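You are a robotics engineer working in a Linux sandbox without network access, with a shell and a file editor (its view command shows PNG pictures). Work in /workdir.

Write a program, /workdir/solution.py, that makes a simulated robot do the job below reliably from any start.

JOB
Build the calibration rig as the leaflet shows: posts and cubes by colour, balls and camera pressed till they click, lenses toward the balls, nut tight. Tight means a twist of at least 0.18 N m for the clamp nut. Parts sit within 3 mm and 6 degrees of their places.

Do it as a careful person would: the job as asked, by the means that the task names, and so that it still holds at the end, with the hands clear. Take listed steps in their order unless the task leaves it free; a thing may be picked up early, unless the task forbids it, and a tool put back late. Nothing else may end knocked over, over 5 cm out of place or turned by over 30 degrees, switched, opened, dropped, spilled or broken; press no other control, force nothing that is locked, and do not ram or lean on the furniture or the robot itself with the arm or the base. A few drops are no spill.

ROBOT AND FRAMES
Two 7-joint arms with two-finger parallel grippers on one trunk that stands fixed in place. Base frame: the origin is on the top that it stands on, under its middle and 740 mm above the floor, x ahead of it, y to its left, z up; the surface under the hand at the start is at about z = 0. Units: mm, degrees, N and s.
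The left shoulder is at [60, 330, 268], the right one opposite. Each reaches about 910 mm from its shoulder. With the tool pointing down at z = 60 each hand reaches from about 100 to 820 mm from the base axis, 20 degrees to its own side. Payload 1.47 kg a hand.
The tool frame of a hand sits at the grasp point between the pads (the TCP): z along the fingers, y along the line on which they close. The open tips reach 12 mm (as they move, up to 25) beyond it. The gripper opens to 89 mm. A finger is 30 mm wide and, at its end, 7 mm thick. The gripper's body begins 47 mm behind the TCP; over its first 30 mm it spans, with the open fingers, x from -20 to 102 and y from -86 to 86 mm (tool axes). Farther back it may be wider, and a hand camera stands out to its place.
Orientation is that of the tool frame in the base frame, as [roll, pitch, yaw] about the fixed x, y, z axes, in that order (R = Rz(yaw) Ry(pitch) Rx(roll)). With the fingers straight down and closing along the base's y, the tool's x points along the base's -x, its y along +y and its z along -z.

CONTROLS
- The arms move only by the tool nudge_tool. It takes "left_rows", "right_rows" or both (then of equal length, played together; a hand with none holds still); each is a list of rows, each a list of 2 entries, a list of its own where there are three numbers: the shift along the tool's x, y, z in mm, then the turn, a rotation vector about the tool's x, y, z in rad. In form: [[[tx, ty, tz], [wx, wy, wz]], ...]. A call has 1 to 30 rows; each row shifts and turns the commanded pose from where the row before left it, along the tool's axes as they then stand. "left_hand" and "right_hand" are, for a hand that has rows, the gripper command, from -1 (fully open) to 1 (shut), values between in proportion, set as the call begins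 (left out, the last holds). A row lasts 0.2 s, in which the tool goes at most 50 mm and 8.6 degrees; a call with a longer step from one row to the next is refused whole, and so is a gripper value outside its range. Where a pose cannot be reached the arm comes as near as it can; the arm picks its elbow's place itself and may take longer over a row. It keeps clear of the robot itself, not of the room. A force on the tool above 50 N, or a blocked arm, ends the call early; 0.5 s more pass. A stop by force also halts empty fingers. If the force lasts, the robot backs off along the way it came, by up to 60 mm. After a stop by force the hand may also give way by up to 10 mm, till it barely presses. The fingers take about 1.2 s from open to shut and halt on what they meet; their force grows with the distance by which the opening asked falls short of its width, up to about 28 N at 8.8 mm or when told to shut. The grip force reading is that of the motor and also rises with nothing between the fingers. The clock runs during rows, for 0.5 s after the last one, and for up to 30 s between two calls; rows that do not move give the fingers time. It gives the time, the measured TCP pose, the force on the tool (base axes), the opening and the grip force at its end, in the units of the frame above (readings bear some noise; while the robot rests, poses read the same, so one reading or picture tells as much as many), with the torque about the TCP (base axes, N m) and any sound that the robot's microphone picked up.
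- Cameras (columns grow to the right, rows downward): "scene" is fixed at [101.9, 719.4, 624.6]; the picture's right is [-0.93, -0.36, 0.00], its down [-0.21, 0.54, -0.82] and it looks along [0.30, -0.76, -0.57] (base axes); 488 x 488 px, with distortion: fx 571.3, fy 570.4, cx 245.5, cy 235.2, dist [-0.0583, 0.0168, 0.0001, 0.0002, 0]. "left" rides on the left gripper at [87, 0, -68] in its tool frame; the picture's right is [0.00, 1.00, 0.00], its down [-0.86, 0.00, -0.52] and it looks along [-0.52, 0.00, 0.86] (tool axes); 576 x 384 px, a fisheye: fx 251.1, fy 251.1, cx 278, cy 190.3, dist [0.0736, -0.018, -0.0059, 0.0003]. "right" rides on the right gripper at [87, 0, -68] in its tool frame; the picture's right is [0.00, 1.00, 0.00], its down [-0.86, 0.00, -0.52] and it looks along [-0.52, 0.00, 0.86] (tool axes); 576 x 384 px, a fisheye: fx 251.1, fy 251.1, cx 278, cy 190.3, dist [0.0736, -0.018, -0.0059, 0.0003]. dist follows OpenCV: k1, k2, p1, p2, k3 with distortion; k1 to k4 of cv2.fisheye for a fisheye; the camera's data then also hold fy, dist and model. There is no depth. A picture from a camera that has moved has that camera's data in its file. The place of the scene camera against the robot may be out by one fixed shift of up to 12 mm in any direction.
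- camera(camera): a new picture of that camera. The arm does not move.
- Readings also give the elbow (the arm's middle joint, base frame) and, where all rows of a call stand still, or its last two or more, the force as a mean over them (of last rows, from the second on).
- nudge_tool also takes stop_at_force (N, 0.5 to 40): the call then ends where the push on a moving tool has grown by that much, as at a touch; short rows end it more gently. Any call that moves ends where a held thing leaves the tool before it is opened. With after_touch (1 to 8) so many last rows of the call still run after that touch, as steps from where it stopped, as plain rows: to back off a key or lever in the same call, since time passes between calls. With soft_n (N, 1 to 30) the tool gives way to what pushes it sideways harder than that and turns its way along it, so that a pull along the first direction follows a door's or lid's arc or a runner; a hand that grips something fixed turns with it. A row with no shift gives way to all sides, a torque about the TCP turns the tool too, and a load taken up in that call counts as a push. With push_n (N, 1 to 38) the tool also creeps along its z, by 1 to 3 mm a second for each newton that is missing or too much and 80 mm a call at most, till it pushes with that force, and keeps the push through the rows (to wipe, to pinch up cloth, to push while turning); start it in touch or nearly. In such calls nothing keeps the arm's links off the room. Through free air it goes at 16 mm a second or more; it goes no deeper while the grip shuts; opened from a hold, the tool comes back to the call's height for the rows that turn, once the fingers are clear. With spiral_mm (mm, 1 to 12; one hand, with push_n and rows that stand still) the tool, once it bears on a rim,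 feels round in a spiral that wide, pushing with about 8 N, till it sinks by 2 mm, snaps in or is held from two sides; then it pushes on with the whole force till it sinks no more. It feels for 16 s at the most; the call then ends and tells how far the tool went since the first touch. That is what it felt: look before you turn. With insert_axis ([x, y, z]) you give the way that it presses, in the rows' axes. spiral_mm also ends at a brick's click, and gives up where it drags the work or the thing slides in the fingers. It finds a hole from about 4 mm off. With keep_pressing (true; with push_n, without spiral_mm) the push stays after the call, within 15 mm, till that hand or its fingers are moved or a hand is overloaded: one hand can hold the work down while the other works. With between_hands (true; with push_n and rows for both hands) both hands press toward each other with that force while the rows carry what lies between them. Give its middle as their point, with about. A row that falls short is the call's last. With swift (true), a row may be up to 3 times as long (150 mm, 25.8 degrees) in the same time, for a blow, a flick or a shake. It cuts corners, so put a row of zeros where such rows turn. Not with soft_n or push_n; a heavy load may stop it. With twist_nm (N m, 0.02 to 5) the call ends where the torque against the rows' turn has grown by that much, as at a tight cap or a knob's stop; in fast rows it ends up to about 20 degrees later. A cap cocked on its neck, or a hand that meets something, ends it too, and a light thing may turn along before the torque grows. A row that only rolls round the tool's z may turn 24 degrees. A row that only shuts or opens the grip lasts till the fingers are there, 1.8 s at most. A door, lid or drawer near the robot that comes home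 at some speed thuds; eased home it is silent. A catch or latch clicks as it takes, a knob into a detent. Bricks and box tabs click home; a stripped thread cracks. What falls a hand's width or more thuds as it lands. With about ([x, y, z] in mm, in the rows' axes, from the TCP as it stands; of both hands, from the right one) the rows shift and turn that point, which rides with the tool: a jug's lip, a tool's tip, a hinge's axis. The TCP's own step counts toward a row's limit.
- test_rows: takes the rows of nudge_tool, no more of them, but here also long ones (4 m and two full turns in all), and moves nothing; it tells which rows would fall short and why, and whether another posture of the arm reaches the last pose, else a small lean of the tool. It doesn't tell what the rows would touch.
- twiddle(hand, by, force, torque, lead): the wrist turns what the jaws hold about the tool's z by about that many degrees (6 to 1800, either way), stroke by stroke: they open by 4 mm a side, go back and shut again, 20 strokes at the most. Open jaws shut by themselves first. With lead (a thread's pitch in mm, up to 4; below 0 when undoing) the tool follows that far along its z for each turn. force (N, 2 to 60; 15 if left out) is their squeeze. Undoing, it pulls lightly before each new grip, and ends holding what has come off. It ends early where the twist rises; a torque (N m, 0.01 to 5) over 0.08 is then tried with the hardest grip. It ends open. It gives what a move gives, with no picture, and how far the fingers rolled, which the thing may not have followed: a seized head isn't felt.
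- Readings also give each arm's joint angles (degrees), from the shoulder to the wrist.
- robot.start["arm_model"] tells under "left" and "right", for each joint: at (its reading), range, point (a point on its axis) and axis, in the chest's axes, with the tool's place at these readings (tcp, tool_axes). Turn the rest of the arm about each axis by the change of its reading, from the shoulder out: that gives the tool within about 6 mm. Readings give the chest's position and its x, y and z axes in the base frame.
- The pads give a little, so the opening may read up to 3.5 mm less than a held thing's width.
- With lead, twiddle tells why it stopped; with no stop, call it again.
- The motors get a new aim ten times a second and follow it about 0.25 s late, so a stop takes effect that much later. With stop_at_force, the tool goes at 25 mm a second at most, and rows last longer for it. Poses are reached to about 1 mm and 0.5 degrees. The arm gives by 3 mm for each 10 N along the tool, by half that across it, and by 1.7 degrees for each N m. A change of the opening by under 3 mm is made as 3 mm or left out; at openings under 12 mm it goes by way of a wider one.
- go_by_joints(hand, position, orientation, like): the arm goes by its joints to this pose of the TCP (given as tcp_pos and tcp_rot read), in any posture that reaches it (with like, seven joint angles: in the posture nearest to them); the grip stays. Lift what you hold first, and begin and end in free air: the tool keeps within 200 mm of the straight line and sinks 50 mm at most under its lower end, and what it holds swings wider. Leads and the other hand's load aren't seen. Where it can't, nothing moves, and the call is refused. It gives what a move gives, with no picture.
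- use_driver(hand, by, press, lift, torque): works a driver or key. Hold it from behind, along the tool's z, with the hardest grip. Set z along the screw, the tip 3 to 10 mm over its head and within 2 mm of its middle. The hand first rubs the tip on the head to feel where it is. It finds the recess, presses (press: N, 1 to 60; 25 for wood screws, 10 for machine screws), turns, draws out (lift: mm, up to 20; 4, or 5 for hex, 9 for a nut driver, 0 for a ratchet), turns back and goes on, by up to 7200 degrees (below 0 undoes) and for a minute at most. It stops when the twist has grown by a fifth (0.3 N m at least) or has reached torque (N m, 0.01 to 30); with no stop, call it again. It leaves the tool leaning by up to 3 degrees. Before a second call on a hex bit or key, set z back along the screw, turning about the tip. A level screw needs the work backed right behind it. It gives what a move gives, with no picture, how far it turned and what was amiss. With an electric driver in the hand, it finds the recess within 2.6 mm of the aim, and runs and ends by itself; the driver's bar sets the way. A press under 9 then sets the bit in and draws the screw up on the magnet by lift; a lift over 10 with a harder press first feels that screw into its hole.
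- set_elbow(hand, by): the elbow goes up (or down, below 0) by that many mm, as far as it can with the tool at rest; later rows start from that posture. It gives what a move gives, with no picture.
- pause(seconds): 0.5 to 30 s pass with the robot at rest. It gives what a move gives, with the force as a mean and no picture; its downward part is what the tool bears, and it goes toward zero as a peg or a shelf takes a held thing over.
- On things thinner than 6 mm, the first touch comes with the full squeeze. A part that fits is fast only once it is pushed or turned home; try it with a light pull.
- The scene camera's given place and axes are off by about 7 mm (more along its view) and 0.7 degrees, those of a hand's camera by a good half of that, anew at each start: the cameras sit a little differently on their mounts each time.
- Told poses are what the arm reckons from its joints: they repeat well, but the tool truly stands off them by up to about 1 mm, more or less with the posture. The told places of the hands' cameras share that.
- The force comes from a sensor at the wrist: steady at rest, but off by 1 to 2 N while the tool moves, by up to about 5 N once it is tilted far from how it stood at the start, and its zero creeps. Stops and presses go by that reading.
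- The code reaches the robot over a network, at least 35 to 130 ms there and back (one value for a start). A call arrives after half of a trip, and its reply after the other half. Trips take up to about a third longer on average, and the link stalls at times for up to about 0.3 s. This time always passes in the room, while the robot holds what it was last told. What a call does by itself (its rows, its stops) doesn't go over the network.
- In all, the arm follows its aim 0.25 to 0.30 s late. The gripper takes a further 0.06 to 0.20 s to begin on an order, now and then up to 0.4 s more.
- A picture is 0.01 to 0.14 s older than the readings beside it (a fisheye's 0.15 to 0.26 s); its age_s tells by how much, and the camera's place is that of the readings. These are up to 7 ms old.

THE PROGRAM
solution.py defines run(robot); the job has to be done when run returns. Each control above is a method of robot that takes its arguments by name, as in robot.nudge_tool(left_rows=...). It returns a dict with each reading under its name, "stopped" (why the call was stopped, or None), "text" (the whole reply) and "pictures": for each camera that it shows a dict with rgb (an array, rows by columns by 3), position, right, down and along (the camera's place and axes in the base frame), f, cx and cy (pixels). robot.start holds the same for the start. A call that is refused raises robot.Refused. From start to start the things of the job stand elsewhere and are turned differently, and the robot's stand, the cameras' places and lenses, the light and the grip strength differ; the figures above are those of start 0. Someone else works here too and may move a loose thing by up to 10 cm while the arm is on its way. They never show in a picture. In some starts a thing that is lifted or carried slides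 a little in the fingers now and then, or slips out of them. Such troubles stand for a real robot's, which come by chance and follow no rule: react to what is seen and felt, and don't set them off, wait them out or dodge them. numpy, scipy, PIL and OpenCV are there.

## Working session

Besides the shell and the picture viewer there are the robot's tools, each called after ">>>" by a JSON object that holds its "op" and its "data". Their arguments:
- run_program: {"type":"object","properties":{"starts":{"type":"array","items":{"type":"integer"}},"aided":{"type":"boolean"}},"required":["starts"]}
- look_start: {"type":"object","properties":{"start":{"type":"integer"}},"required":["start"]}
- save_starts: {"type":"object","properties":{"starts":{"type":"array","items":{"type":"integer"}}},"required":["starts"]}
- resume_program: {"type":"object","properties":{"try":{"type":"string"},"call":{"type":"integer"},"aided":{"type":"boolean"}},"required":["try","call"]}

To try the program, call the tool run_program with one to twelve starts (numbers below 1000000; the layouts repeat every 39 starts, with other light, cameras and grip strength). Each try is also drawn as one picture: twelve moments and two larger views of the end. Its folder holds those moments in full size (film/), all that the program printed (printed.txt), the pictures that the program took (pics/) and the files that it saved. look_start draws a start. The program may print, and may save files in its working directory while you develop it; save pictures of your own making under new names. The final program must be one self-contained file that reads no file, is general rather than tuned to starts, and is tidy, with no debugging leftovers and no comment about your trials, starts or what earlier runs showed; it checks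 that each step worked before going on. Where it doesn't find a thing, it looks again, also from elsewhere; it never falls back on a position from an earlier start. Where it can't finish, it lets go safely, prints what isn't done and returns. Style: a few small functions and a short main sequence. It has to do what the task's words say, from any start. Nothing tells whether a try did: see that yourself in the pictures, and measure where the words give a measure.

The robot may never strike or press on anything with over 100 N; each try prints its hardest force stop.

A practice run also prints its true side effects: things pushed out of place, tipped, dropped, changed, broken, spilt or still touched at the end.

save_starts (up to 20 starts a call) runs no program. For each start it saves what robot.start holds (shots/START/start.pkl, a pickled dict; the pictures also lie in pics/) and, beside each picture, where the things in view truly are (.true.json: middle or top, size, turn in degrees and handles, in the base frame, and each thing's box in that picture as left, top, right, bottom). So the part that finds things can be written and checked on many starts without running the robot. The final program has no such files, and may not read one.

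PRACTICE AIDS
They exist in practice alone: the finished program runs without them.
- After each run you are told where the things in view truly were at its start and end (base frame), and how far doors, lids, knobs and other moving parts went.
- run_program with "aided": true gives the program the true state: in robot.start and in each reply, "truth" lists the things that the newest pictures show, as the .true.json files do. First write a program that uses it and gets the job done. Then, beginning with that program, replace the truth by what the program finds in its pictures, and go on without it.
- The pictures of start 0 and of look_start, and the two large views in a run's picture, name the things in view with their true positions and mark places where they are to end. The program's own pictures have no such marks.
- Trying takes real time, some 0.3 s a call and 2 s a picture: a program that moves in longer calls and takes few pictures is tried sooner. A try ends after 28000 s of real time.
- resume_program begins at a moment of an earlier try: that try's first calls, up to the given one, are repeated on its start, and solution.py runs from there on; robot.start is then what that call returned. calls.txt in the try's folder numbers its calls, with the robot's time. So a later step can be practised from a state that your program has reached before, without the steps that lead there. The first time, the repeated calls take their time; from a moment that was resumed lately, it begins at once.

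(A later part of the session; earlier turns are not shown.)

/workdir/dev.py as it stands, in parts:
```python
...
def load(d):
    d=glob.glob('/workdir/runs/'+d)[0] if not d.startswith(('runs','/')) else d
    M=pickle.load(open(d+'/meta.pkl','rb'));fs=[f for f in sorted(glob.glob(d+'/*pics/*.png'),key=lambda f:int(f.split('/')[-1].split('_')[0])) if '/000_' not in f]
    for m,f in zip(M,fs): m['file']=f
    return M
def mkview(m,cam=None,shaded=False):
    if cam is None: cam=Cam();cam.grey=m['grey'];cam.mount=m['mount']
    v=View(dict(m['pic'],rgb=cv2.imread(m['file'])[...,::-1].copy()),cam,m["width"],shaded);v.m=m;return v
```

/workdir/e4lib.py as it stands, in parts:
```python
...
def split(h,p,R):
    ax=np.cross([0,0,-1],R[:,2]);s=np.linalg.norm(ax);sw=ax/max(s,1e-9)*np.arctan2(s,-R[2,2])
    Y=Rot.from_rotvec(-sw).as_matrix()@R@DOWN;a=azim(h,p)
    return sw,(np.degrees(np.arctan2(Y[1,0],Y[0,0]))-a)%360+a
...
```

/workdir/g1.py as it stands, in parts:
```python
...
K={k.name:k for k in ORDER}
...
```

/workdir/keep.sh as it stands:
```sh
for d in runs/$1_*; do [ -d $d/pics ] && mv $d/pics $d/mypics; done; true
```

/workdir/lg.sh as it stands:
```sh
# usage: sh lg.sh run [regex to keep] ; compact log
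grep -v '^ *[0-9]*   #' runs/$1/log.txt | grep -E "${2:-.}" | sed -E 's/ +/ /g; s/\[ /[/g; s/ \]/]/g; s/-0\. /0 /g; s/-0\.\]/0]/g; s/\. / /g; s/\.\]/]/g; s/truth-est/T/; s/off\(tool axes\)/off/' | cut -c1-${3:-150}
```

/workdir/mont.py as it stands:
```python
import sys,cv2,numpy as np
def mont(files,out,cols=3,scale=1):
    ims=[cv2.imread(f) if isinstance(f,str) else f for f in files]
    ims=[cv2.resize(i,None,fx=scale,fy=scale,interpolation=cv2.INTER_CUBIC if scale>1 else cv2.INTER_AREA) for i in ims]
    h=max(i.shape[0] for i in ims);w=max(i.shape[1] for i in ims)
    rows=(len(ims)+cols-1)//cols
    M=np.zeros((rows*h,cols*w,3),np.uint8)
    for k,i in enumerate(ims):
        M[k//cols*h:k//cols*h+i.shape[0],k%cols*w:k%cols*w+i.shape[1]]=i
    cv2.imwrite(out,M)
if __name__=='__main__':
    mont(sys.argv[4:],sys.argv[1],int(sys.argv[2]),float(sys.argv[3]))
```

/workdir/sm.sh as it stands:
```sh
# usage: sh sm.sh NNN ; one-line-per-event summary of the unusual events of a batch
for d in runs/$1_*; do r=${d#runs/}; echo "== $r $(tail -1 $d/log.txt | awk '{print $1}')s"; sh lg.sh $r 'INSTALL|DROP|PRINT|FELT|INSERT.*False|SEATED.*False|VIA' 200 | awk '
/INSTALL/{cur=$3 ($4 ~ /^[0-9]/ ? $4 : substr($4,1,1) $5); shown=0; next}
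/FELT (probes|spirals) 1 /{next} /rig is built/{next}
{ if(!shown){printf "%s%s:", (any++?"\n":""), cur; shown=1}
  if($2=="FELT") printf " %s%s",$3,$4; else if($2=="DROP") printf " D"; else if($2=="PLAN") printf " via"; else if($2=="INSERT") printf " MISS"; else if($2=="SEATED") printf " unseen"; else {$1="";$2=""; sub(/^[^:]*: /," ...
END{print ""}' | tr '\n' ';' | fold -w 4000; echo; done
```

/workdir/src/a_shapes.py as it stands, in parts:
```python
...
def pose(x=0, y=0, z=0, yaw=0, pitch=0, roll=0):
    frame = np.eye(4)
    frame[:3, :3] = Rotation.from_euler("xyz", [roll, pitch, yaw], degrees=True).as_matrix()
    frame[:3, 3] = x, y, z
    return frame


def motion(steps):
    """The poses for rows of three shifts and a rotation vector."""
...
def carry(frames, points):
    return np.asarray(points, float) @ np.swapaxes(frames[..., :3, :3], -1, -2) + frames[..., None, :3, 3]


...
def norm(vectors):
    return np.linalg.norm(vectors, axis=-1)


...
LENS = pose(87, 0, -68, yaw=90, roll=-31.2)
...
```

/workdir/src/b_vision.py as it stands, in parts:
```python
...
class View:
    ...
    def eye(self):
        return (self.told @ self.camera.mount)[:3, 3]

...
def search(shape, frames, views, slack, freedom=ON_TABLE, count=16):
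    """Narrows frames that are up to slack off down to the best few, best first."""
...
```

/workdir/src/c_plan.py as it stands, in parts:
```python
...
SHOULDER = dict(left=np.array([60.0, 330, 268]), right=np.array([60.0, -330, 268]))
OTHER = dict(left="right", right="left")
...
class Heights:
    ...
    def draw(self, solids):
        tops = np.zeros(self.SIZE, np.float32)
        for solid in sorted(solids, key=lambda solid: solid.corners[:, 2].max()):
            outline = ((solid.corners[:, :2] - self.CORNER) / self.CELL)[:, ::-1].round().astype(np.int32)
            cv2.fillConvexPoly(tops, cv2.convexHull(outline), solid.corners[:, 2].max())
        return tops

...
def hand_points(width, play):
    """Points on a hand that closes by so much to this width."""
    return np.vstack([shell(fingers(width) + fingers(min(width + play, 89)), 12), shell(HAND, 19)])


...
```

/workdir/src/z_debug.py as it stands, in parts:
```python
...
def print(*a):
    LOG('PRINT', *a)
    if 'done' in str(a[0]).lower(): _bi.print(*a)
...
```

>>> {"op": "run_program", "data": {"starts": [19,20,21,23,24,25,26,27,28,30], "aided": true}}

```text
start 19: the program ran to its end; ended at 1552 s after 808 calls; force stops 0; side effects: none; picture: runs/025_start19/film.png
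truly, at the start (base frame, mm): rig base middle [247.0, 95.0, 17.0], turned 27.0 degrees; red post middle [342.0, -192.0, 29.0], turned -90.0 degrees; yellow post middle [342.0, -88.0, 39.0], turned -90.0 degrees; blue post middle [398.0, -140.0, 49.0], turned -90.0 degrees; red post middle [342.0, -140.0, 29.0], turned -90.0 degrees; blue post middle [398.0, -192.0, 49.0], turned -90.0 degrees; yellow post middle [398.0, -88.0, 39.0], turned -90.0 degrees; green tag cube middle [259.0, 319.0, 17.0], turned -74.0 degrees; orange tag cube middle [186.0, 278.0, 17.0], turned 71.0 degrees; camera mast middle [410.0, 320.0, 66.0], turned -90.0 degrees; camera bracket middle [385.0, 423.0, 9.0], turned 4.0 degrees; marker ball middle [139.0, -82.0, 11.0], turned 169.0 degrees; marker ball middle [87.0, -119.0, 11.0], turned -9.0 degrees; marker ball middle [149.0, -201.0, 11.0], turned 96.0 degrees; marker ball middle [278.0, -88.0, 19.0], turned -90.0 degrees; marker ball middle [278.0, -140.0, 19.0], turned -90.0 degrees
truly, at the end (base frame, mm): rig base middle [247.0, 95.0, 17.0], turned 26.0 degrees; red post middle [330.0, 181.0, 38.0], turned -102.0 degrees; yellow post middle [199.0, 136.0, 48.0], turned 0.0 degrees; blue post middle [262.0, 167.0, 58.0], turned -125.0 degrees; red post middle [250.0, 32.0, 38.0], turned 13.0 degrees; blue post middle [366.0, 110.0, 58.0], turned -137.0 degrees; yellow post middle [313.0, 63.0, 48.0], turned 37.0 degrees; green tag cube middle [191.0, 5.0, 29.0], turned -153.0 degrees; orange tag cube middle [142.0, 105.0, 29.0], turned 117.0 degrees; camera mast middle [151.0, 48.0, 75.0], turned -154.0 degrees; camera bracket middle [171.0, 58.0, 123.0], turned 26.0 degrees; marker ball middle [313.0, 63.0, 93.0], turned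 -139.0 degrees; marker ball middle [199.0, 136.0, 93.0], turned -137.0 degrees; marker ball middle [330.0, 181.0, 73.0], turned -154.0 degrees; marker ball middle [250.0, 32.0, 73.0], turned -70.0 degrees; marker ball middle [366.0, 110.0, 113.0], turned -116.0 degrees
Done: the rig is built.

start 20: the program ran to its end; ended at 1545 s after 788 calls; force stops 0; side effects: none; picture: runs/025_start20/film.png
truly, at the start (base frame, mm): rig base middle [339.0, 62.0, 17.0], turned -89.0 degrees; red post middle [392.0, -242.0, 29.0], turned -90.0 degrees; yellow post middle [392.0, -138.0, 39.0], turned -90.0 degrees; blue post middle [448.0, -190.0, 49.0], turned -90.0 degrees; red post middle [392.0, -190.0, 29.0], turned -90.0 degrees; blue post middle [448.0, -242.0, 49.0], turned -90.0 degrees; yellow post middle [448.0, -138.0, 39.0], turned -90.0 degrees; green tag cube middle [205.0, 220.0, 17.0], turned -71.0 degrees; orange tag cube middle [272.0, 372.0, 17.0], turned 58.0 degrees; camera mast middle [460.0, 270.0, 66.0], turned -90.0 degrees; camera bracket middle [486.0, 23.0, 9.0], turned -105.0 degrees; marker ball middle [106.0, -44.0, 11.0], turned 80.0 degrees; marker ball middle [141.0, -170.0, 11.0], turned 98.0 degrees; marker ball middle [155.0, -257.0, 11.0], turned 124.0 degrees; marker ball middle [452.0, -85.0, 11.0], turned 151.0 degrees; marker ball middle [353.0, -193.0, 12.0], turned 74.0 degrees
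truly, at the end (base frame, mm): rig base middle [339.0, 62.0, 17.0], turned -89.0 degrees; red post middle [280.0, 87.0, 38.0], turned -6.0 degrees; yellow post middle [396.0, 89.0, 48.0], turned -57.0 degrees; blue post middle [301.0, -51.0, 58.0], turned -24.0 degrees; red post middle [381.0, -49.0, 38.0], turned -53.0 degrees; blue post middle [398.0, 19.0, 58.0], turned -29.0 degrees; yellow post middle [282.0, 16.0, 48.0], turned -89.0 degrees; green tag cube middle [281.0, 152.0, 29.0], turned -89.0 degrees; orange tag cube middle [393.0, 153.0, 29.0], turned 91.0 degrees; camera mast middle [336.0, 169.0, 75.0], turned -179.0 degrees; camera bracket middle [337.0, 146.0, 123.0], turned -89.0 degrees; marker ball middle [280.0, 87.0, 73.0], turned -147.0 degrees; marker ball middle [398.0, 19.0, 113.0], turned -149.0 degrees; marker ball middle [396.0, 89.0, 93.0], turned -163.0 degrees; marker ball middle [282.0, 16.0, 93.0], turned -178.0 degrees; marker ball middle [301.0, -51.0, 113.0], turned -150.0 degrees
Done: the rig is built.

start 21: the program ran to its end; ended at 1719 s after 869 calls; force stops 0; side effects: none; picture: runs/025_start21/film.png
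truly, at the start (base frame, mm): rig base middle [375.0, 20.0, 17.0], turned -90.0 degrees; red post middle [392.0, -292.0, 29.0], turned -90.0 degrees; yellow post middle [392.0, -188.0, 39.0], turned -90.0 degrees; blue post middle [448.0, -240.0, 49.0], turned -90.0 degrees; red post middle [392.0, -240.0, 29.0], turned -90.0 degrees; blue post middle [448.0, -292.0, 49.0], turned -90.0 degrees; yellow post middle [448.0, -188.0, 39.0], turned -90.0 degrees; green tag cube middle [240.0, 57.0, 17.0], turned -150.0 degrees; orange tag cube middle [263.0, 217.0, 17.0], turned 75.0 degrees; camera mast middle [460.0, 220.0, 66.0], turned -90.0 degrees; camera bracket middle [538.0, 215.0, 9.0], turned 104.0 degrees; marker ball middle [239.0, -80.0, 11.0], turned 47.0 degrees; marker ball middle [138.0, -169.0, 11.0], turned -21.0 degrees; marker ball middle [272.0, -292.0, 19.0], turned -90.0 degrees; marker ball middle [351.0, -154.0, 11.0], turned -47.0 degrees; marker ball middle [328.0, -240.0, 19.0], turned -90.0 degrees
truly, at the end (base frame, mm): rig base middle [375.0, 20.0, 17.0], turned -90.0 degrees; red post middle [415.0, -93.0, 38.0], turned 12.0 degrees; yellow post middle [433.0, 45.0, 48.0], turned -23.0 degrees; blue post middle [335.0, -93.0, 58.0], turned -49.0 degrees; red post middle [317.0, 45.0, 38.0], turned 51.0 degrees; blue post middle [433.0, -25.0, 58.0], turned -118.0 degrees; yellow post middle [317.0, -25.0, 48.0], turned -5.0 degrees; green tag cube middle [318.0, 110.0, 29.0], turned -90.0 degrees; orange tag cube middle [431.0, 110.0, 29.0], turned 90.0 degrees; camera mast middle [375.0, 127.0, 75.0], turned -90.0 degrees; camera bracket middle [375.0, 104.0, 123.0], turned -90.0 degrees; marker ball middle [433.0, 45.0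, 93.0], turned -45.0 degrees; marker ball middle [317.0, -25.0, 93.0], turned -161.0 degrees; marker ball middle [335.0, -93.0, 113.0], turned 5.0 degrees; marker ball middle [415.0, -93.0, 73.0], turned 150.0 degrees; marker ball middle [433.0, -25.0, 113.0], turned -162.0 degrees
Done: the rig is built.

start 23: the program ran to its end; ended at 1999 s after 1044 calls; force stops 0; side effects: none; picture: runs/025_start23/film.png
truly, at the start (base frame, mm): rig base middle [187.0, -29.0, 17.0], turned -91.0 degrees; red post middle [392.0, -342.0, 29.0], turned -90.0 degrees; yellow post middle [392.0, -238.0, 39.0], turned -90.0 degrees; blue post middle [448.0, -290.0, 49.0], turned -90.0 degrees; red post middle [392.0, -290.0, 29.0], turned -90.0 degrees; blue post middle [448.0, -342.0, 49.0], turned -90.0 degrees; yellow post middle [448.0, -238.0, 39.0], turned -90.0 degrees; green tag cube middle [348.0, 169.0, 17.0], turned 158.0 degrees; orange tag cube middle [216.0, 233.0, 17.0], turned 111.0 degrees; camera mast middle [460.0, 170.0, 66.0], turned -90.0 degrees; camera bracket middle [388.0, -44.0, 9.0], turned 135.0 degrees; marker ball middle [333.0, -131.0, 11.0], turned -144.0 degrees; marker ball middle [58.0, -164.0, 11.0], turned -106.0 degrees; marker ball middle [174.0, -431.0, 11.0], turned -97.0 degrees; marker ball middle [328.0, -238.0, 19.0], turned -90.0 degrees; marker ball middle [328.0, -290.0, 19.0], turned -90.0 degrees
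truly, at the end (base frame, mm): rig base middle [187.0, -29.0, 17.0], turned -91.0 degrees; yellow post middle [129.0, -73.0, 48.0], turned -35.0 degrees; blue post middle [245.0, -75.0, 58.0], turned 24.0 degrees; red post middle [130.0, -4.0, 38.0], turned -83.0 degrees; blue post middle [146.0, -142.0, 58.0], turned -104.0 degrees; yellow post middle [245.0, -5.0, 48.0], turned 50.0 degrees; green tag cube middle [132.0, 61.0, 29.0], turned 89.0 degrees; orange tag cube middle [244.0, 60.0, 29.0], turned 180.0 degrees; camera mast middle [188.0, 77.0, 75.0], turned -91.0 degrees; camera bracket middle [188.0, 55.0, 123.0], turned -91.0 degrees; marker ball middle [245.0, -5.0, 93.0], turned -77.0 degrees; marker ball middle [226.0, -143.0, 73.0], turned -134.0 degrees; marker ball middle [130.0, -4.0, 73.0], turned 178.0 degrees; marker ball middle [146.0, -142.0, 113.0], turned -84.0 degrees; marker ball middle [245.0, -75.0, 113.0], turned -55.0 degrees; marker ball middle [129.0, -73.0, 93.0], turned -117.0 degrees
Done: the rig is built.

start 24: the program ran to its end; ended at 2461 s after 1226 calls; force stops 0; side effects: none; picture: runs/025_start24/film.png
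truly, at the start (base frame, mm): rig base middle [277.0, -141.0, 17.0], turned 0.0 degrees; red post middle [392.0, -442.0, 29.0], turned -90.0 degrees; yellow post middle [392.0, -338.0, 39.0], turned -90.0 degrees; blue post middle [448.0, -390.0, 49.0], turned -90.0 degrees; red post middle [392.0, -390.0, 29.0], turned -90.0 degrees; blue post middle [448.0, -442.0, 49.0], turned -90.0 degrees; yellow post middle [448.0, -338.0, 39.0], turned -90.0 degrees; green tag cube middle [160.0, 25.0, 17.0], turned -53.0 degrees; orange tag cube middle [236.0, 130.0, 17.0], turned -66.0 degrees; camera mast middle [460.0, 70.0, 66.0], turned -90.0 degrees; camera bracket middle [445.0, 223.0, 9.0], turned 71.0 degrees; marker ball middle [334.0, -268.0, 11.0], turned -23.0 degrees; marker ball middle [152.0, -274.0, 11.0], turned 84.0 degrees; marker ball middle [116.0, -466.0, 11.0], turned -64.0 degrees; marker ball middle [328.0, -338.0, 19.0], turned -90.0 degrees; marker ball middle [328.0, -390.0, 19.0], turned -90.0 degrees
truly, at the end (base frame, mm): rig base middle [277.0, -141.0, 17.0], turned 0.0 degrees; red post middle [390.0, -100.0, 38.0], turned -89.0 degrees; yellow post middle [252.0, -83.0, 48.0], turned -141.0 degrees; blue post middle [322.0, -83.0, 58.0], turned -53.0 degrees; red post middle [252.0, -200.0, 38.0], turned -107.0 degrees; blue post middle [390.0, -180.0, 58.0], turned -58.0 degrees; yellow post middle [322.0, -199.0, 48.0], turned -174.0 degrees; green tag cube middle [188.0, -197.0, 29.0], turned -89.0 degrees; orange tag cube middle [186.0, -86.0, 29.0], turned 0.0 degrees; camera mast middle [169.0, -142.0, 75.0], turned 0.0 degrees; camera bracket middle [445.0, 223.0, 9.0], turned 71.0 degrees; marker ball middle [390.0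, -100.0, 73.0], turned 36.0 degrees; marker ball middle [152.0, -274.0, 11.0], turned 84.0 degrees; marker ball middle [322.0, -83.0, 113.0], turned 145.0 degrees; marker ball middle [322.0, -199.0, 93.0], turned -173.0 degrees; marker ball middle [252.0, -83.0, 93.0], turned 31.0 degrees
Not done (a part didn't go in): ball, bracket, nut, camera

start 25: the program ran to its end; ended at 1688 s after 873 calls; force stops 0; side effects: none; picture: runs/025_start25/film.png
truly, at the start (base frame, mm): rig base middle [331.0, 173.0, 17.0], turned 39.0 degrees; red post middle [392.0, -142.0, 29.0], turned -90.0 degrees; yellow post middle [392.0, -38.0, 39.0], turned -90.0 degrees; blue post middle [448.0, -90.0, 49.0], turned -90.0 degrees; red post middle [392.0, -90.0, 29.0], turned -90.0 degrees; blue post middle [448.0, -142.0, 49.0], turned -90.0 degrees; yellow post middle [448.0, -38.0, 39.0], turned -90.0 degrees; green tag cube middle [226.0, 398.0, 17.0], turned -73.0 degrees; orange tag cube middle [120.0, 458.0, 17.0], turned -155.0 degrees; camera mast middle [460.0, 370.0, 66.0], turned -90.0 degrees; camera bracket middle [331.0, 590.0, 9.0], turned -86.0 degrees; marker ball middle [118.0, 43.0, 11.0], turned -62.0 degrees; marker ball middle [272.0, -90.0, 19.0], turned -90.0 degrees; marker ball middle [111.0, -61.0, 11.0], turned 136.0 degrees; marker ball middle [322.0, -12.0, 12.0], turned 142.0 degrees; marker ball middle [328.0, -90.0, 19.0], turned -90.0 degrees
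truly, at the end (base frame, mm): rig base middle [331.0, 173.0, 17.0], turned 39.0 degrees; red post middle [349.0, 112.0, 38.0], turned -6.0 degrees; yellow post middle [403.0, 156.0, 48.0], turned -107.0 degrees; blue post middle [330.0, 247.0, 58.0], turned -162.0 degrees; red post middle [394.0, 275.0, 38.0], turned -10.0 degrees; blue post middle [444.0, 213.0, 58.0], turned -53.0 degrees; yellow post middle [276.0, 202.0, 48.0], turned -103.0 degrees; green tag cube middle [297.0, 73.0, 29.0], turned -141.0 degrees; orange tag cube middle [226.0, 161.0, 29.0], turned -141.0 degrees; camera mast middle [248.0, 106.0, 75.0], turned -141.0 degrees; camera bracket middle [266.0, 120.0, 123.0], turned 38.0 degrees; marker ball middle [394.0, 275.0, 73.0], turned 23.0 degrees; marker ball middle [276.0, 202.0, 93.0], turned -120.0 degrees; marker ball middle [349.0, 112.0, 73.0], turned -154.0 degrees; marker ball middle [330.0, 247.0, 113.0], turned -151.0 degrees; marker ball middle [444.0, 213.0, 113.0], turned -118.0 degrees
Done: the rig is built.

start 26: the program ran to its end; ended at 1969 s after 993 calls; force stops 0; side effects: none; picture: runs/025_start26/film.png
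truly, at the start (base frame, mm): rig base middle [393.0, -35.0, 17.0], turned -82.0 degrees; red post middle [392.0, -342.0, 29.0], turned -90.0 degrees; yellow post middle [392.0, -238.0, 39.0], turned -90.0 degrees; blue post middle [448.0, -290.0, 49.0], turned -90.0 degrees; red post middle [392.0, -290.0, 29.0], turned -90.0 degrees; blue post middle [448.0, -342.0, 49.0], turned -90.0 degrees; yellow post middle [448.0, -238.0, 39.0], turned -90.0 degrees; orange tag cube middle [168.0, 202.0, 17.0], turned 79.0 degrees; camera mast middle [460.0, 170.0, 66.0], turned -90.0 degrees; camera bracket middle [353.0, 252.0, 9.0], turned 84.0 degrees; marker ball middle [254.0, -47.0, 11.0], turned 32.0 degrees; marker ball middle [217.0, -236.0, 11.0], turned 84.0 degrees; marker ball middle [167.0, -250.0, 11.0], turned -50.0 degrees; marker ball middle [331.0, -213.0, 13.0], turned -173.0 degrees; marker ball middle [328.0, -290.0, 19.0], turned -90.0 degrees; marker ball middle [322.0, -374.0, 11.0], turned -113.0 degrees
truly, at the end (base frame, mm): rig base middle [392.0, -35.0, 17.0], turned -82.0 degrees; red post middle [331.0, -18.0, 38.0], turned 45.0 degrees; yellow post middle [341.0, -88.0, 48.0], turned -27.0 degrees; blue post middle [368.0, -153.0, 58.0], turned 33.0 degrees; red post middle [448.0, -141.0, 38.0], turned 29.0 degrees; blue post middle [456.0, -71.0, 58.0], turned 52.0 degrees; yellow post middle [446.0, -2.0, 48.0], turned -37.0 degrees; green tag cube middle [324.0, 46.0, 29.0], turned -82.0 degrees; orange tag cube middle [434.0, 63.0, 29.0], turned 97.0 degrees; camera mast middle [377.0, 71.0, 75.0], turned 8.0 degrees; camera bracket middle [380.0, 48.0, 123.0], turned -82.0 degrees; marker ball middle [448.0, -141.0, 73.0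], turned -157.0 degrees; marker ball middle [331.0, -18.0, 73.0], turned 69.0 degrees; marker ball middle [446.0, -2.0, 93.0], turned -172.0 degrees; marker ball middle [456.0, -71.0, 113.0], turned 68.0 degrees; marker ball middle [368.0, -153.0, 113.0], turned -68.0 degrees
Done: the rig is built.

start 27: the program ran to its end; ended at 1207 s after 817 calls; force stops 0; side effects: none; picture: runs/025_start27/film.png
truly, at the start (base frame, mm): rig base middle [234.0, 63.0, 17.0], turned 81.0 degrees; red post middle [392.0, -242.0, 29.0], turned -90.0 degrees; yellow post middle [392.0, -138.0, 39.0], turned -90.0 degrees; blue post middle [448.0, -190.0, 49.0], turned -90.0 degrees; red post middle [392.0, -190.0, 29.0], turned -90.0 degrees; blue post middle [448.0, -242.0, 49.0], turned -90.0 degrees; yellow post middle [448.0, -138.0, 39.0], turned -90.0 degrees; green tag cube middle [375.0, 169.0, 17.0], turned 101.0 degrees; orange tag cube middle [217.0, 350.0, 17.0], turned 3.0 degrees; camera mast middle [460.0, 270.0, 66.0], turned -90.0 degrees; camera bracket middle [452.0, 67.0, 9.0], turned -82.0 degrees; marker ball middle [272.0, -138.0, 19.0], turned -90.0 degrees; marker ball middle [149.0, -175.0, 11.0], turned -44.0 degrees; marker ball middle [180.0, -304.0, 11.0], turned -28.0 degrees; marker ball middle [328.0, -138.0, 19.0], turned -90.0 degrees; marker ball middle [328.0, -190.0, 19.0], turned -90.0 degrees
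truly, at the end (base frame, mm): rig base middle [234.0, 63.0, 17.0], turned 81.0 degrees; red post middle [287.0, 30.0, 38.0], turned -53.0 degrees; yellow post middle [172.0, 48.0, 48.0], turned -20.0 degrees; blue post middle [290.0, 169.0, 58.0], turned 47.0 degrees; red post middle [211.0, 181.0, 38.0], turned -80.0 degrees; blue post middle [183.0, 117.0, 58.0], turned 89.0 degrees; yellow post middle [298.0, 99.0, 48.0], turned -22.0 degrees; green tag cube middle [275.0, -34.0, 29.0], turned 171.0 degrees; orange tag cube middle [165.0, -18.0, 29.0], turned 171.0 degrees; camera mast middle [217.0, -43.0, 75.0], turned 171.0 degrees; camera bracket middle [452.0, 67.0, 9.0], turned -82.0 degrees; marker ball middle [272.0, -138.0, 19.0], turned -90.0 degrees; marker ball middle [149.0, -175.0, 11.0], turned -44.0 degrees; marker ball middle [180.0, -304.0, 11.0], turned -28.0 degrees; marker ball middle [328.0, -138.0, 19.0], turned -90.0 degrees; marker ball middle [211.0, 181.0, 73.0], turned -49.0 degrees
Not done (a part didn't go in): ball, bracket, nut, camera

start 28: the program ran to its end; ended at 1398 s after 735 calls; force stops 0; side effects: none; picture: runs/025_start28/film.png
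truly, at the start (base frame, mm): rig base middle [319.0, 80.0, 17.0], turned 155.0 degrees; red post middle [342.0, -242.0, 29.0], turned -90.0 degrees; yellow post middle [342.0, -138.0, 39.0], turned -90.0 degrees; blue post middle [398.0, -190.0, 49.0], turned -90.0 degrees; red post middle [342.0, -190.0, 29.0], turned -90.0 degrees; blue post middle [398.0, -242.0, 49.0], turned -90.0 degrees; yellow post middle [398.0, -138.0, 39.0], turned -90.0 degrees; green tag cube middle [186.0, 315.0, 17.0], turned -124.0 degrees; orange tag cube middle [302.0, 333.0, 17.0], turned -12.0 degrees; camera mast middle [410.0, 270.0, 66.0], turned -90.0 degrees; camera bracket middle [482.0, 283.0, 9.0], turned 99.0 degrees; marker ball middle [102.0, -34.0, 11.0], turned 28.0 degrees; marker ball middle [222.0, -190.0, 19.0], turned -90.0 degrees; marker ball middle [352.0, -363.0, 11.0], turned 24.0 degrees; marker ball middle [306.0, -101.0, 11.0], turned 14.0 degrees; marker ball middle [278.0, -190.0, 19.0], turned -90.0 degrees
truly, at the end (base frame, mm): rig base middle [319.0, 80.0, 17.0], turned 155.0 degrees; red post middle [200.0, 92.0, 38.0], turned 35.0 degrees; yellow post middle [304.0, 152.0, 48.0], turned -57.0 degrees; blue post middle [253.0, 47.0, 58.0], turned 168.0 degrees; red post middle [367.0, 122.0, 38.0], turned -74.0 degrees; blue post middle [235.0, 165.0, 58.0], turned -11.0 degrees; yellow post middle [317.0, 17.0, 48.0], turned -3.0 degrees; green tag cube middle [425.0, 92.0, 29.0], turned -25.0 degrees; orange tag cube middle [376.0, -9.0, 29.0], turned -115.0 degrees; camera mast middle [416.0, 34.0, 75.0], turned -115.0 degrees; camera bracket middle [395.0, 44.0, 123.0], turned 155.0 degrees; marker ball middle [317.0, 17.0, 93.0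], turned -9.0 degrees; marker ball middle [367.0, 122.0, 73.0], turned -55.0 degrees; marker ball middle [235.0, 165.0, 113.0], turned -143.0 degrees; marker ball middle [200.0, 92.0, 73.0], turned 138.0 degrees; marker ball middle [304.0, 152.0, 93.0], turned -52.0 degrees
Done: the rig is built.

start 30: the program ran to its end; ended at 2930 s after 1252 calls; force stops 0; side effects: none; picture: runs/025_start30/film.png
truly, at the start (base frame, mm): rig base middle [363.0, 49.0, 17.0], turned -81.0 degrees; red post middle [392.0, -242.0, 29.0], turned -90.0 degrees; yellow post middle [392.0, -138.0, 39.0], turned -90.0 degrees; blue post middle [448.0, -190.0, 49.0], turned -90.0 degrees; red post middle [392.0, -190.0, 29.0], turned -90.0 degrees; blue post middle [448.0, -242.0, 49.0], turned -90.0 degrees; yellow post middle [448.0, -138.0, 39.0], turned -90.0 degrees; green tag cube middle [166.0, 270.0, 17.0], turned -15.0 degrees; orange tag cube middle [330.0, 325.0, 17.0], turned 42.0 degrees; camera mast middle [460.0, 270.0, 66.0], turned -90.0 degrees; camera bracket middle [201.0, 93.0, 9.0], turned -39.0 degrees; marker ball middle [172.0, -53.0, 11.0], turned -103.0 degrees; marker ball middle [292.0, -301.0, 11.0], turned 87.0 degrees; marker ball middle [134.0, -167.0, 11.0], turned -31.0 degrees; marker ball middle [328.0, -138.0, 19.0], turned -90.0 degrees; marker ball middle [328.0, -190.0, 19.0], turned -90.0 degrees
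truly, at the end (base frame, mm): rig base middle [362.0, 51.0, 17.0], turned -81.0 degrees; red post middle [301.0, 67.0, 38.0], turned 23.0 degrees; yellow post middle [311.0, -3.0, 48.0], turned -1.0 degrees; blue post middle [340.0, -67.0, 58.0], turned -112.0 degrees; red post middle [419.0, -54.0, 38.0], turned -28.0 degrees; blue post middle [426.0, 16.0, 58.0], turned -107.0 degrees; yellow post middle [415.0, 85.0, 48.0], turned -108.0 degrees; green tag cube middle [292.0, 131.0, 29.0], turned -171.0 degrees; orange tag cube middle [403.0, 148.0, 29.0], turned 9.0 degrees; camera mast middle [345.0, 158.0, 75.0], turned -170.0 degrees; camera bracket middle [348.0, 137.0, 123.0], turned -80.0 degrees; marker ball middle [419.0, -54.0, 73.0], turned -157.0 degrees; marker ball middle [301.0, 67.0, 73.0], turned -140.0 degrees; marker ball middle [426.0, 16.0, 113.0], turned -156.0 degrees; marker ball middle [340.0, -67.0, 113.0], turned 66.0 degrees; marker ball middle [415.0, 85.0, 93.0], turned -45.0 degrees
Not done (a part didn't go in): camera
```

```bash
cd /workdir && sh keep.sh 025; sh sm.sh 025
```

```text
== 025_start19 1924s
ball2: via;ball3: via;
== 025_start20 1898s
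ball0: via;ball5: probes2;
== 025_start21 2133s
ball3: via;ball4: probes2;nut0: probes25 MISS;
== 025_start23 2358s
mast0: [it has moved];ball1: via probes10;ball2: probes7;ball3: probes5;ball5: [no grip reaches it] [it isn't where it was seen];nut0: probes2;
== 025_start24 2716s
ball0: probes25 MISS [it slipped out of the fingers] via;ball1: [the arm didn't get there: out of reach] [the arm didn't get there: out of reach] [the arm didn't get there: out of reach] [the arm didn't get there: out of reach] [the arm didn't get there: out of reach];ball2: [it slipped out of the fingers] via [something is in the fingers' way] via;ball4: probes2;ball1: [the arm didn't get there: out of reach] [the arm didn't get there: out of reach] [the arm didn't get there: out of reach] [the arm didn't get there: out of reach] [the arm didn't get there: out of reach];ball1: via [the arm didn't get there: out of reach] [the arm didn't get there: out of reach] via [the arm didn't get there: out of reach] [the arm didn't get there: out of reach] via [the arm didn't get there: out of reach] [ball, bracket, nut, camera];
== 025_start25 2000s
redp1: spirals2;ball0: via;ball4: via;
== 025_start26 2360s
orangec0: [it has moved] [it isn't where it was seen];ball2: via;ball3: via;ball4: via;bracket0: [the base is out of sight] [the base is out of sight];
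== 025_start27 1428s
orangec0: via;ball0: probes2;ball1: [the arm has no free way] [the arm has no free way] [the arm has no free way] [the arm has no free way] [the arm has no free way];ball2: [the arm has no free way] [the arm has no free way] [the arm has no free way] [the arm has no free way] [the arm has no free way];ball3: [the arm has no free way] [the arm has no free way] [the arm has no free way] [the arm has no free way] [the arm has no free way];ball4: [the arm has no free way] [the arm has no free way] [the arm has no free way] [the arm has no free way] [the arm has no free way];ball5: [the arm has no free way] [the arm has no free way] [the arm has no free way] [the arm has no free way] [the arm has no free way];ball1: [the arm has no free way] [the arm has no free way] [the arm has no free way] [the arm has no free way] [the arm has no free way];ball2: [the arm has no free way] [the arm has no free way] [the arm has no free way] [the arm has no free way] [the arm has no free way];ball3: [the arm has no free way] [the arm has no free way] [the arm has no free way] [the arm has no free way] [the arm has no free way];ball4: [the arm has no free way] [the arm has no free way] [the arm has no free way] [the arm has no free way] [the arm has no free way];ball5: [the arm has no free way] [the arm has no free way] [the arm has no free way] [the arm has no free way] [the arm has no free way];ball1: [the arm has no free way] [the arm has no free way] [the arm has no free way] [the arm has no free way] [the arm has no free way];ball2: [the arm has no free way] [the arm has no free way] [the arm has no free way] [the arm has no free way] [the arm has no free way];ball3: [the arm has no free way] [the arm has no free way] [the arm has no free way] [the arm has no free way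] [the arm has no free way];ball4: [the arm has no free way] [the arm has no free way] [the arm has no free way] [the arm has no free way] [the arm has no free way];ball5: [the arm has no free way] [the arm has no free way] [the arm has no free way] [the arm has no free way] [the arm has no free way] [ball, bracket, nut, camera];
== 025_start28 1758s
ball2: probes6;ball4: probes2;camera0: probes3;
== 025_start30 3094s
ball4: via;ball5: [it isn't where it was seen];camera0: [no grip reaches it] [no grip reaches it] [no grip reaches it] [no grip reaches it] [no grip reaches it];camera0: [no grip reaches it] [no grip reaches it] [no grip reaches it] [no grip reaches it] [no grip reaches it];camera0: [no grip reaches it] [no grip reaches it] [no grip reaches it] [no grip reaches it] [no grip reaches it] [camera];
```

```bash
cd /workdir && cat > sm.py <<'E'
import sys,glob,re,itertools
S={"didn't get there":'reach','no free way':'noway',"isn't where":'gone','slipped':'SLIP','no grip':'nogrip','has moved':'moved',"fingers' way":'blocked','out of sight':'nobase','squarely':'askew','on nothing':'nothing',"didn't stay":'unseated',"didn't click":'noclick'}
def rl(x): return [k+('×%d'%n if n>1 else '') for k,n in((k,len(list(g))) for k,g in itertools.groupby(x))]
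for f in sorted(glob.glob('runs/%s_*/log.txt'%sys.argv[1])):
    o=[['',[]]]
    for l in open(f):
        a=l.split()
        if a[1]=='INSTALL': o.append([re.sub(r'(\w+) (\w)\w+ (\d)',r'\1\2\3',' '.join(a[2:a.index('call')])).replace(' ',''),[]])
        e={'DROP':'D','PLAN':'via'*('VIA' in l),'INSERT':'MISS'*('False' in l),'SEATED':'unseen'*('False' in l)}.get(a[1],'')
        if a[1]=='FELT' and int(a[3])>2: e=a[2][0]+a[3]
        if a[1]=='PRINT' and 'rig is built' not in l: e=([v for k,v in S.items() if k in l]+['['+' '.join(a[2:])[:60]+']'])[0]
        if e: o[-1][1].append(e)
    print(f[5:-8].replace('_start',':'),a[0]+'s','; '.join(k+' '+' '.join(rl(e)) for k,e in o if e)[:int((sys.argv+[600])[2])])
E
echo 'python sm.py "$@"' > sm.sh
cat > raw.sh <<'E'
# sh raw.sh RUN 'FROM' 'TO' : raw log lines, compact
awk "/$2/&&!d{n=1;d=1;print;next} /$3/{n=0} n" runs/$1/log.txt | grep -v "PIC" | sed -E 's/ +/ /g; s/\.[0-9]([],])/\1/g; s/, /,/g; s/ F \[[^]]*\]//; s/<(put_in|move_part|install|build_step|deliver|reach_one)//g; s/move<//; s/(left|right) hand out of reach,approached as far as the arm can: row [0-9]+ //'
E
sh raw.sh 025_start24 'INSTALL ball 1' 'INSTALL ball 2' | grep -B1 -E "PLAN|PRINT" | grep -v "^--\|PRINT" | cut -c1-190 | head -12; sh raw.sh 025_start27 'INSTALL ball 0' 'INSTALL ball 2' | tail -13 | head -9 | cut -c1-170; sh raw.sh 025_start30 'INSTALL camera' 'XX' | grep -E "SEEN" | head -3
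```

```text
1366 SEEN ball [ 136.7 -272.3 7] [173.1 -75.4 -0. ] 0.39 truth-est [ 0.7 0.6 -1] yaw 84.0 tilt 77
1366 PLAN ball right seated cost 5.8 w 24.1 tilts 35 40 hold [ 8. -0. 17]
1369 #620 travel<pick r t1162 [167,-276,99] [-179,33,-7] w 40.0 J [19,-33,-11,169,5,74,17] (row 4: the arm would meet the robot's body; short by 13.0 mm and 3.0 degrees)
1400 SEEN ball [ 136.9 -272. 7] [171.9 -75. 0. ] 0.38 truth-est [ 0.6 0.7 -1] yaw 84.0 tilt 77
1406 PLAN ball right seated cost 20.8 w 24.1 tilts 35 40 hold [ 8. -0. 17]
1412 #638 travel<pick r t1203 [166,-275,97] [-179,33,-8] w 40.0 J [18,-33,-10,170,5,74,17] (row 4: the arm would meet the robot's body; short by 12.0 mm and 2.0 degrees)
1445 SEEN ball [ 136.7 -272.2 7] [173. -75.5 0. ] 0.40 truth-est [ 0.6 0.5 -1] yaw 84.0 tilt 77
1452 PLAN ball right seated cost 35.8 w 24.1 tilts 35 40 hold [ 8. -0. 17]
1460 #656 travel<pick r t1246 [166,-276,98] [-179,33,-8] w 40.0 J [17,-32,-10,169,6,74,16] (row 4: the arm would meet the robot's body; short by 13.0 mm and 3.0 degrees)
1498 SEEN ball [ 136.7 -272. 7] [172.2 -75.3 0. ] 0.43 truth-est [ 0.7 0.6 -1] yaw 84.0 tilt 77
1506 PLAN ball right seated cost 50.8 w 24.1 tilts 35 40 hold [ 8. -0. 17]
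1514 #674 travel<pick r t1291 [166,-276,99] [-180,33,-8] w 40.0 J [16,-33,-8,169,6,75,16] (row 4: the arm would meet the robot's body; short by 13.0 mm and 3.0 degrees)
1041 PRINT ball: the arm has no free way
1051 #454 travel<look_at r t810 [210,180,127] [179,-0,126] w 40.5 J [66,18,8,112,-3,50,-50] (row 1: the arm would meet the other arm; short by 19.0 mm and 0.0 degrees)
1052 #455 travel<look_at r t811 [210,180,127] [179,-0,126] w 40.5 J [66,18,8,112,-3,50,-50] (row 1: the arm would meet the other arm; short by 13.0 mm and 0.0 degrees)
1052 #456 travel<look_at r t812 [210,180,127] [179,-0,126] w 40.5 J [66,18,8,112,-3,50,-50] (row 1: the arm would meet the other arm; short by 19.0 mm and 0.0 degrees)
1052 PRINT ball: the arm has no free way
1066 #457 travel<look_at r t820 [210,180,127] [179,-0,126] w 40.5 J [66,18,8,112,-3,50,-50] (row 1: the arm would meet the other arm; short by 19.0 mm and 0.0 degrees)
1067 #458 travel<look_at r t821 [210,180,127] [179,-0,126] w 40.5 J [66,18,8,112,-3,50,-50] (row 1: the arm would meet the other arm; short by 13.0 mm and 0.0 degrees)
1068 #459 travel<look_at r t822 [210,180,127] [179,-0,126] w 40.5 J [66,18,8,112,-3,50,-50] (row 1: the arm would meet the other arm; short by 19.0 mm and 0.0 degrees)
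1068 PRINT ball: the arm has no free way
2138 SEEN camera [649.3 303.7 0. ] [171.5 -0. 0. ] 0.30 
2173 SEEN camera [649.6 303.2 0. ] [171.1 -0. -0. ] 0.30 
2208 SEEN camera [649.3 303.4 0. ] [170.8 -0. 0. ] 0.31 
```

```bash
cd /workdir && cat > p1.py <<'E'
from k1 import *
ims=[]
for r,kind,n in (('025_start24','ball',-1),('025_start30','camera',0)):
    d='runs/'+r;M=load(d);e=[e for e in pickle.load(open(d+'/ev.pkl','rb')) if e['what']=='seen' and e['kind']==kind][n]
    for m in M[e['pic']-1:e['pic']+1]: ims.append(draw(mkview(m),[(K[kind].shape,e['frame'])],1))
mont(ims,'tmp/a.png',2)
E
python p1.py; sed -n 1,12p g1.py | cut -c1-200
```

```text
from dev import *
import warnings; warnings.simplefilter('ignore')
K={k.name:k for k in ORDER}
def events(run,what,kind=None):
    M=load(run);d=glob.glob('/workdir/runs/'+run)[0]
    return [(e,M[e['pic']]) for e in pickle.load(open(d+'/ev.pkl','rb')) if e['what']==what and (kind is None or kind in e['kind'])]
if __name__=='__main__':
    ims=[]
    for run,sel in (('015_start3',(0,1,2,3,7,8)),('015_start0',(0,4,5,9,18,20))):
        E=events(run,'grip','ball')
        for i in sel:
            e,m=E[i];v=mkview(m);sh=K['ball'].shape
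```

View /workdir/tmp/a.png

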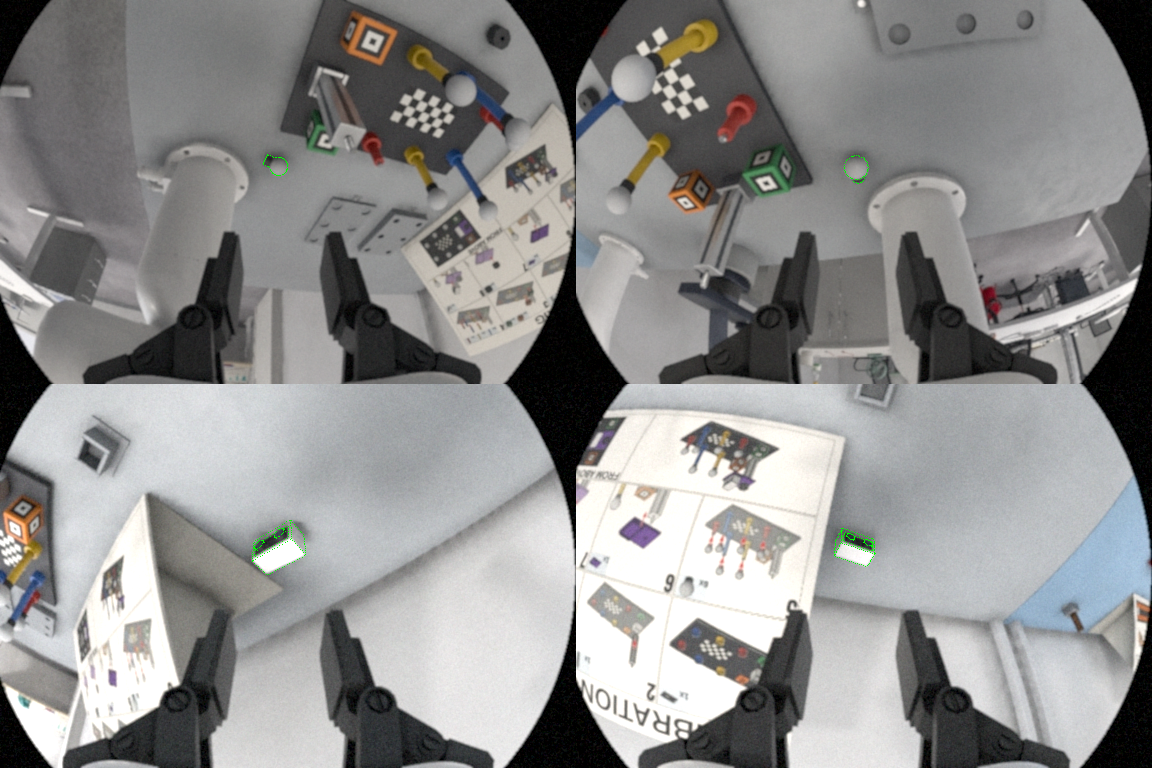

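```bash
cd /workdir && cat > r1.py <<'E'
from dev import *
import re
def poses():
  for f in glob.glob('runs/0[12][8912345]_*/log.txt'):
    last={}
    for l in open(f):
        m=re.search(r' ([lr]) t\d+ (\[.*?\]) (\[.*?\]) .* w (\S+) J (\[.*?\])',l)
        if m:
            h=dict(l='left',r='right')[m[1]];T=pose(*eval(m[2]),*eval(m[3])[::-1]);why=re.search(r'\(row \d+: (.*?)[;)]',l);last[h]=(T,eval(m[5]))
            yield f[5:-8].replace('_start',':'),h,T,float(m[4]),eval(m[5]),why[1] if why else '',last.get(OTHER[h])
if __name__=='__main__':
  R=[]
  for r,h,T,w,J,why,o in poses():
    if norm((T[:3,3]-SHOULDER[h])[:2])<190 or 'body' in why:
        P0=hand_points(min(round(w),89),0);P=carry(T,P0);d=norm((P-SHOULDER[h])[:,:2])+1000*(P[:,2]>268);k=d.argmin()
        R.append((round(d[k]),round(P[k,2]),round(P0[k,2]),round(norm((T[:3,3]-SHOULDER[h])[:2])),round(T[2,3]),'BODY' if 'body' in why else '',r))
  print('min dist, its z, its tool z, tcp dist, tcp z')
  print(sorted(set(r[:5] for r in R if r[5])));print(sorted(set(r[:5] for r in R if not r[5]))[:30]);print(sorted(set(r[3:5] for r in R if not r[5]))[:30])
E
python r1.py | tr -d ' '; python - <<'E'
import pickle,numpy as np
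m=pickle.load(open('/workdir/shots/0/start.pkl','rb'))['arm_model']['right'];print(str(m).replace(' ','').replace('.0,',',').replace('.0]',']')[:1100])
E
```

```text
mindist,itsz,itstoolz,tcpdist,tcpz
[(61,223,23,97,234),(65,210,23,89,217),(66,173,23,91,181),(66,205,23,89,216),(66,207,23,90,215),(67,172,23,91,179),(67,172,23,91,180),(67,207,23,90,214),(67,212,11,109,212),(67,233,23,91,240),(68,172,23,92,179),(68,205,-45,118,164),(68,227,23,91,234),(71,81,23,106,90),(72,134,-45,120,94),(73,135,-45,122,95),(76,86,23,116,94),(79,80,24,107,92),(81,131,-45,120,90),(82,82,24,118,95),(83,83,24,119,95),(83,85,24,119,97),(83,85,24,120,96),(83,86,24,119,98),(83,86,24,119,99),(83,87,24,119,99),(83,87,24,120,99),(83,88,24,119,100),(84,87,24,120,99),(183,262,-200,304,99),(183,265,-200,298,99)]
[(76,85,23,116,94),(77,67,23,116,78),(78,18,24,107,32),(78,21,23,117,32),(78,56,23,117,67),(79,20,23,107,32),(79,21,25,106,30),(79,43,24,108,57),(79,46,25,107,55),(79,56,23,107,68),(79,68,24,105,76),(80,20,23,108,32),(80,65,23,107,77),(81,21,24,106,30),(81,22,24,107,30),(81,58,24,106,66),(81,73,-47,140,32),(81,118,-47,140,76),(82,19,24,117,32),(82,21,23,117,31),(82,44,24,117,57),(82,67,23,117,77),(82,71,-47,141,30),(82,72,-47,140,30),(82,72,-47,140,31),(82,108,-47,140,67),(83,20,23,116,32),(83,56,23,116,68),(83,58,23,117,67),(84,20,23,116,32)]
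[(105,76),(106,30),(106,66),(107,30),(107,32),(107,55),(107,68),(107,77),(108,32),(108,57),(115,30),(115,32),(115,56),(115,67),(115,77),(116,32),(116,34),(116,59),(116,62),(116,68),(116,70),(116,78),(116,94),(117,31),(117,32),(117,33),(117,34),(117,56),(117,57),(117,67)]
{'at':[-74.48,-22,47.91,125.16,17.02,70.73,145.4],'range':[[-175,175],[-116,118],[-175,175],[-3,181],[-175,175],[-95,178],[-175,175]],'point':[[60,-330,0],[60,-330,0],[30.6,-224.2,271.7],[76.9,-245.3,284.9],[376.4,-423.5,242.2],[376.4,-423.5,242.2],[439.1,-466.7,145.3]],'axis':[[0,0,1],[0.9636,0.2675,0],[-0.1002,0.3609,0.9272],[0.4617,0.8423,-0.278],[0.7782,-0.5351,-0.3287],[0.5661,0.8243,-0.0016],[0.0002,-0.002,-1]],'slides':[False,False,False,False,False,False,False],'tcp':[439.1,-467,-4.5],'tool_axes':[[-1,-0.0021,-0.0002],[-0.0021,1,-0.002],[0.0002,-0.002,-1]]}
```

```bash
cd /workdir && cat > r2.py <<'E'
from r1 import *
AM=pickle.load(open('shots/0/start.pkl','rb'))['arm_model']
def fk(h,J):
    m=AM[h];T=np.eye(4);P=[]
    for p,a,d in zip(m['point'],m['axis'],np.subtract(J,m['at'])):
        P.append(carry(T,[p])[0]);T=T@pose(*p)@motion([0,0,0,*np.multiply(a,d)])@pose(*-np.array(p))
    return np.array(P+[carry(T,[m['tcp']])[0]])+(0,0,268)
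def chain(P): 
    P=np.vstack([P[0]*(1,1,0),P[[0,2,3,4,6,7]]]);return np.vstack([np.linspace(a,b,20,endpoint=False) for a,b in zip(P,P[1:])])
if __name__=='__main__':
  S=set();OK=[]
  for r,h,T,w,J,why,o in poses():
    if o and ('other' in why or norm((T[:3,3]-SHOULDER[OTHER[h]])[:2])<260):
        A,B=chain(fk(h,J)),chain(fk(OTHER[h],o[1]));D=norm(A[:,None]-B);i,j=np.unravel_index(D.argmin(),D.shape)
        c=norm(B-(T@LENS)[:3,3]);s=(round(D.min()),round(c.min()),r,h[0],np.int_(T[:3,3]).tolist().__str__(),i/20,j/20,'cam',c.argmin()/20,'other',np.int_(o[0][:3,3]).tolist().__str__())
        (S.add if why else OK.append)(s)
  for s in sorted(S): print(*s)
  print('ok');[print(*s) for s in sorted(set(OK))[:3]+sorted(set(OK),key=lambda s:s[1])[:6]]
E
python r2.py
```

```text
110 119 019:17 r [355, 71, 212] 5.0 5.55 cam 5.95 other [449, 147, 289]
114 96 019:17 r [359, 56, 216] 5.0 5.55 cam 5.95 other [449, 147, 289]
115 111 019:17 r [356, 68, 211] 5.0 5.6 cam 5.95 other [449, 147, 289]
116 90 019:17 r [357, 58, 226] 5.0 5.5 cam 5.95 other [449, 147, 289]
205 132 025:23 l [143, -107, 312] 5.0 1.75 cam 1.4 other [134, -753, 290]
214 127 025:27 r [210, 180, 127] 5.95 0.5 cam 0.75 other [133, 753, 290]
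214 128 025:27 r [210, 180, 126] 5.95 0.5 cam 0.75 other [133, 753, 290]
217 142 025:27 r [213, 177, 136] 5.0 1.1 cam 0.75 other [133, 753, 290]
224 147 018:4 l [222, -174, 170] 5.0 1.15 cam 0.85 other [60, -690, 290]
224 147 018:4 l [223, -174, 170] 5.0 1.15 cam 0.85 other [60, -690, 290]
224 148 018:4 l [223, -174, 170] 5.0 1.15 cam 0.85 other [60, -690, 290]
232 164 022:14 r [265, 167, 207] 5.0 1.3 cam 0.95 other [134, 753, 288]
232 165 022:14 r [265, 166, 207] 5.0 1.3 cam 0.95 other [134, 753, 288]
235 164 019:22 l [262, -164, 207] 5.0 1.3 cam 0.95 other [134, -753, 289]
238 156 019:4 r [253, 192, 160] 5.95 0.65 cam 0.9 other [134, 753, 289]
238 156 019:4 r [253, 193, 162] 5.95 0.65 cam 0.9 other [134, 753, 289]
245 158 018:8 r [209, 139, 163] 5.0 1.2 cam 0.85 other [60, 689, 289]
247 160 018:4 l [235, -158, 165] 5.95 0.65 cam 0.85 other [60, -690, 290]
247 161 019:8 r [211, 139, 163] 5.95 0.65 cam 0.85 other [134, 753, 291]
ok
194 215 025:23 l [52, -95, 422] 5.1 2.0 cam 1.9 other [134, -753, 290]
200 141 025:19 l [137, -144, 88] 5.95 0.35 cam 0.6 other [135, -754, 289]
200 206 025:19 l [156, -153, 27] 5.9 0.15 cam 0.35 other [135, -754, 289]
204 126 025:27 r [210, 181, 89] 5.95 0.35 cam 0.6 other [133, 753, 290]
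204 126 025:27 r [210, 181, 90] 5.95 0.35 cam 0.6 other [133, 753, 290]
204 126 025:27 r [210, 182, 89] 5.95 0.35 cam 0.6 other [133, 753, 290]
213 127 025:27 r [210, 182, 88] 5.95 0.35 cam 0.6 other [133, 753, 290]
214 127 025:27 r [210, 180, 127] 5.95 0.5 cam 0.75 other [133, 753, 290]
213 127 025:27 r [210, 181, 88] 5.95 0.35 cam 0.6 other [133, 753, 290]
```

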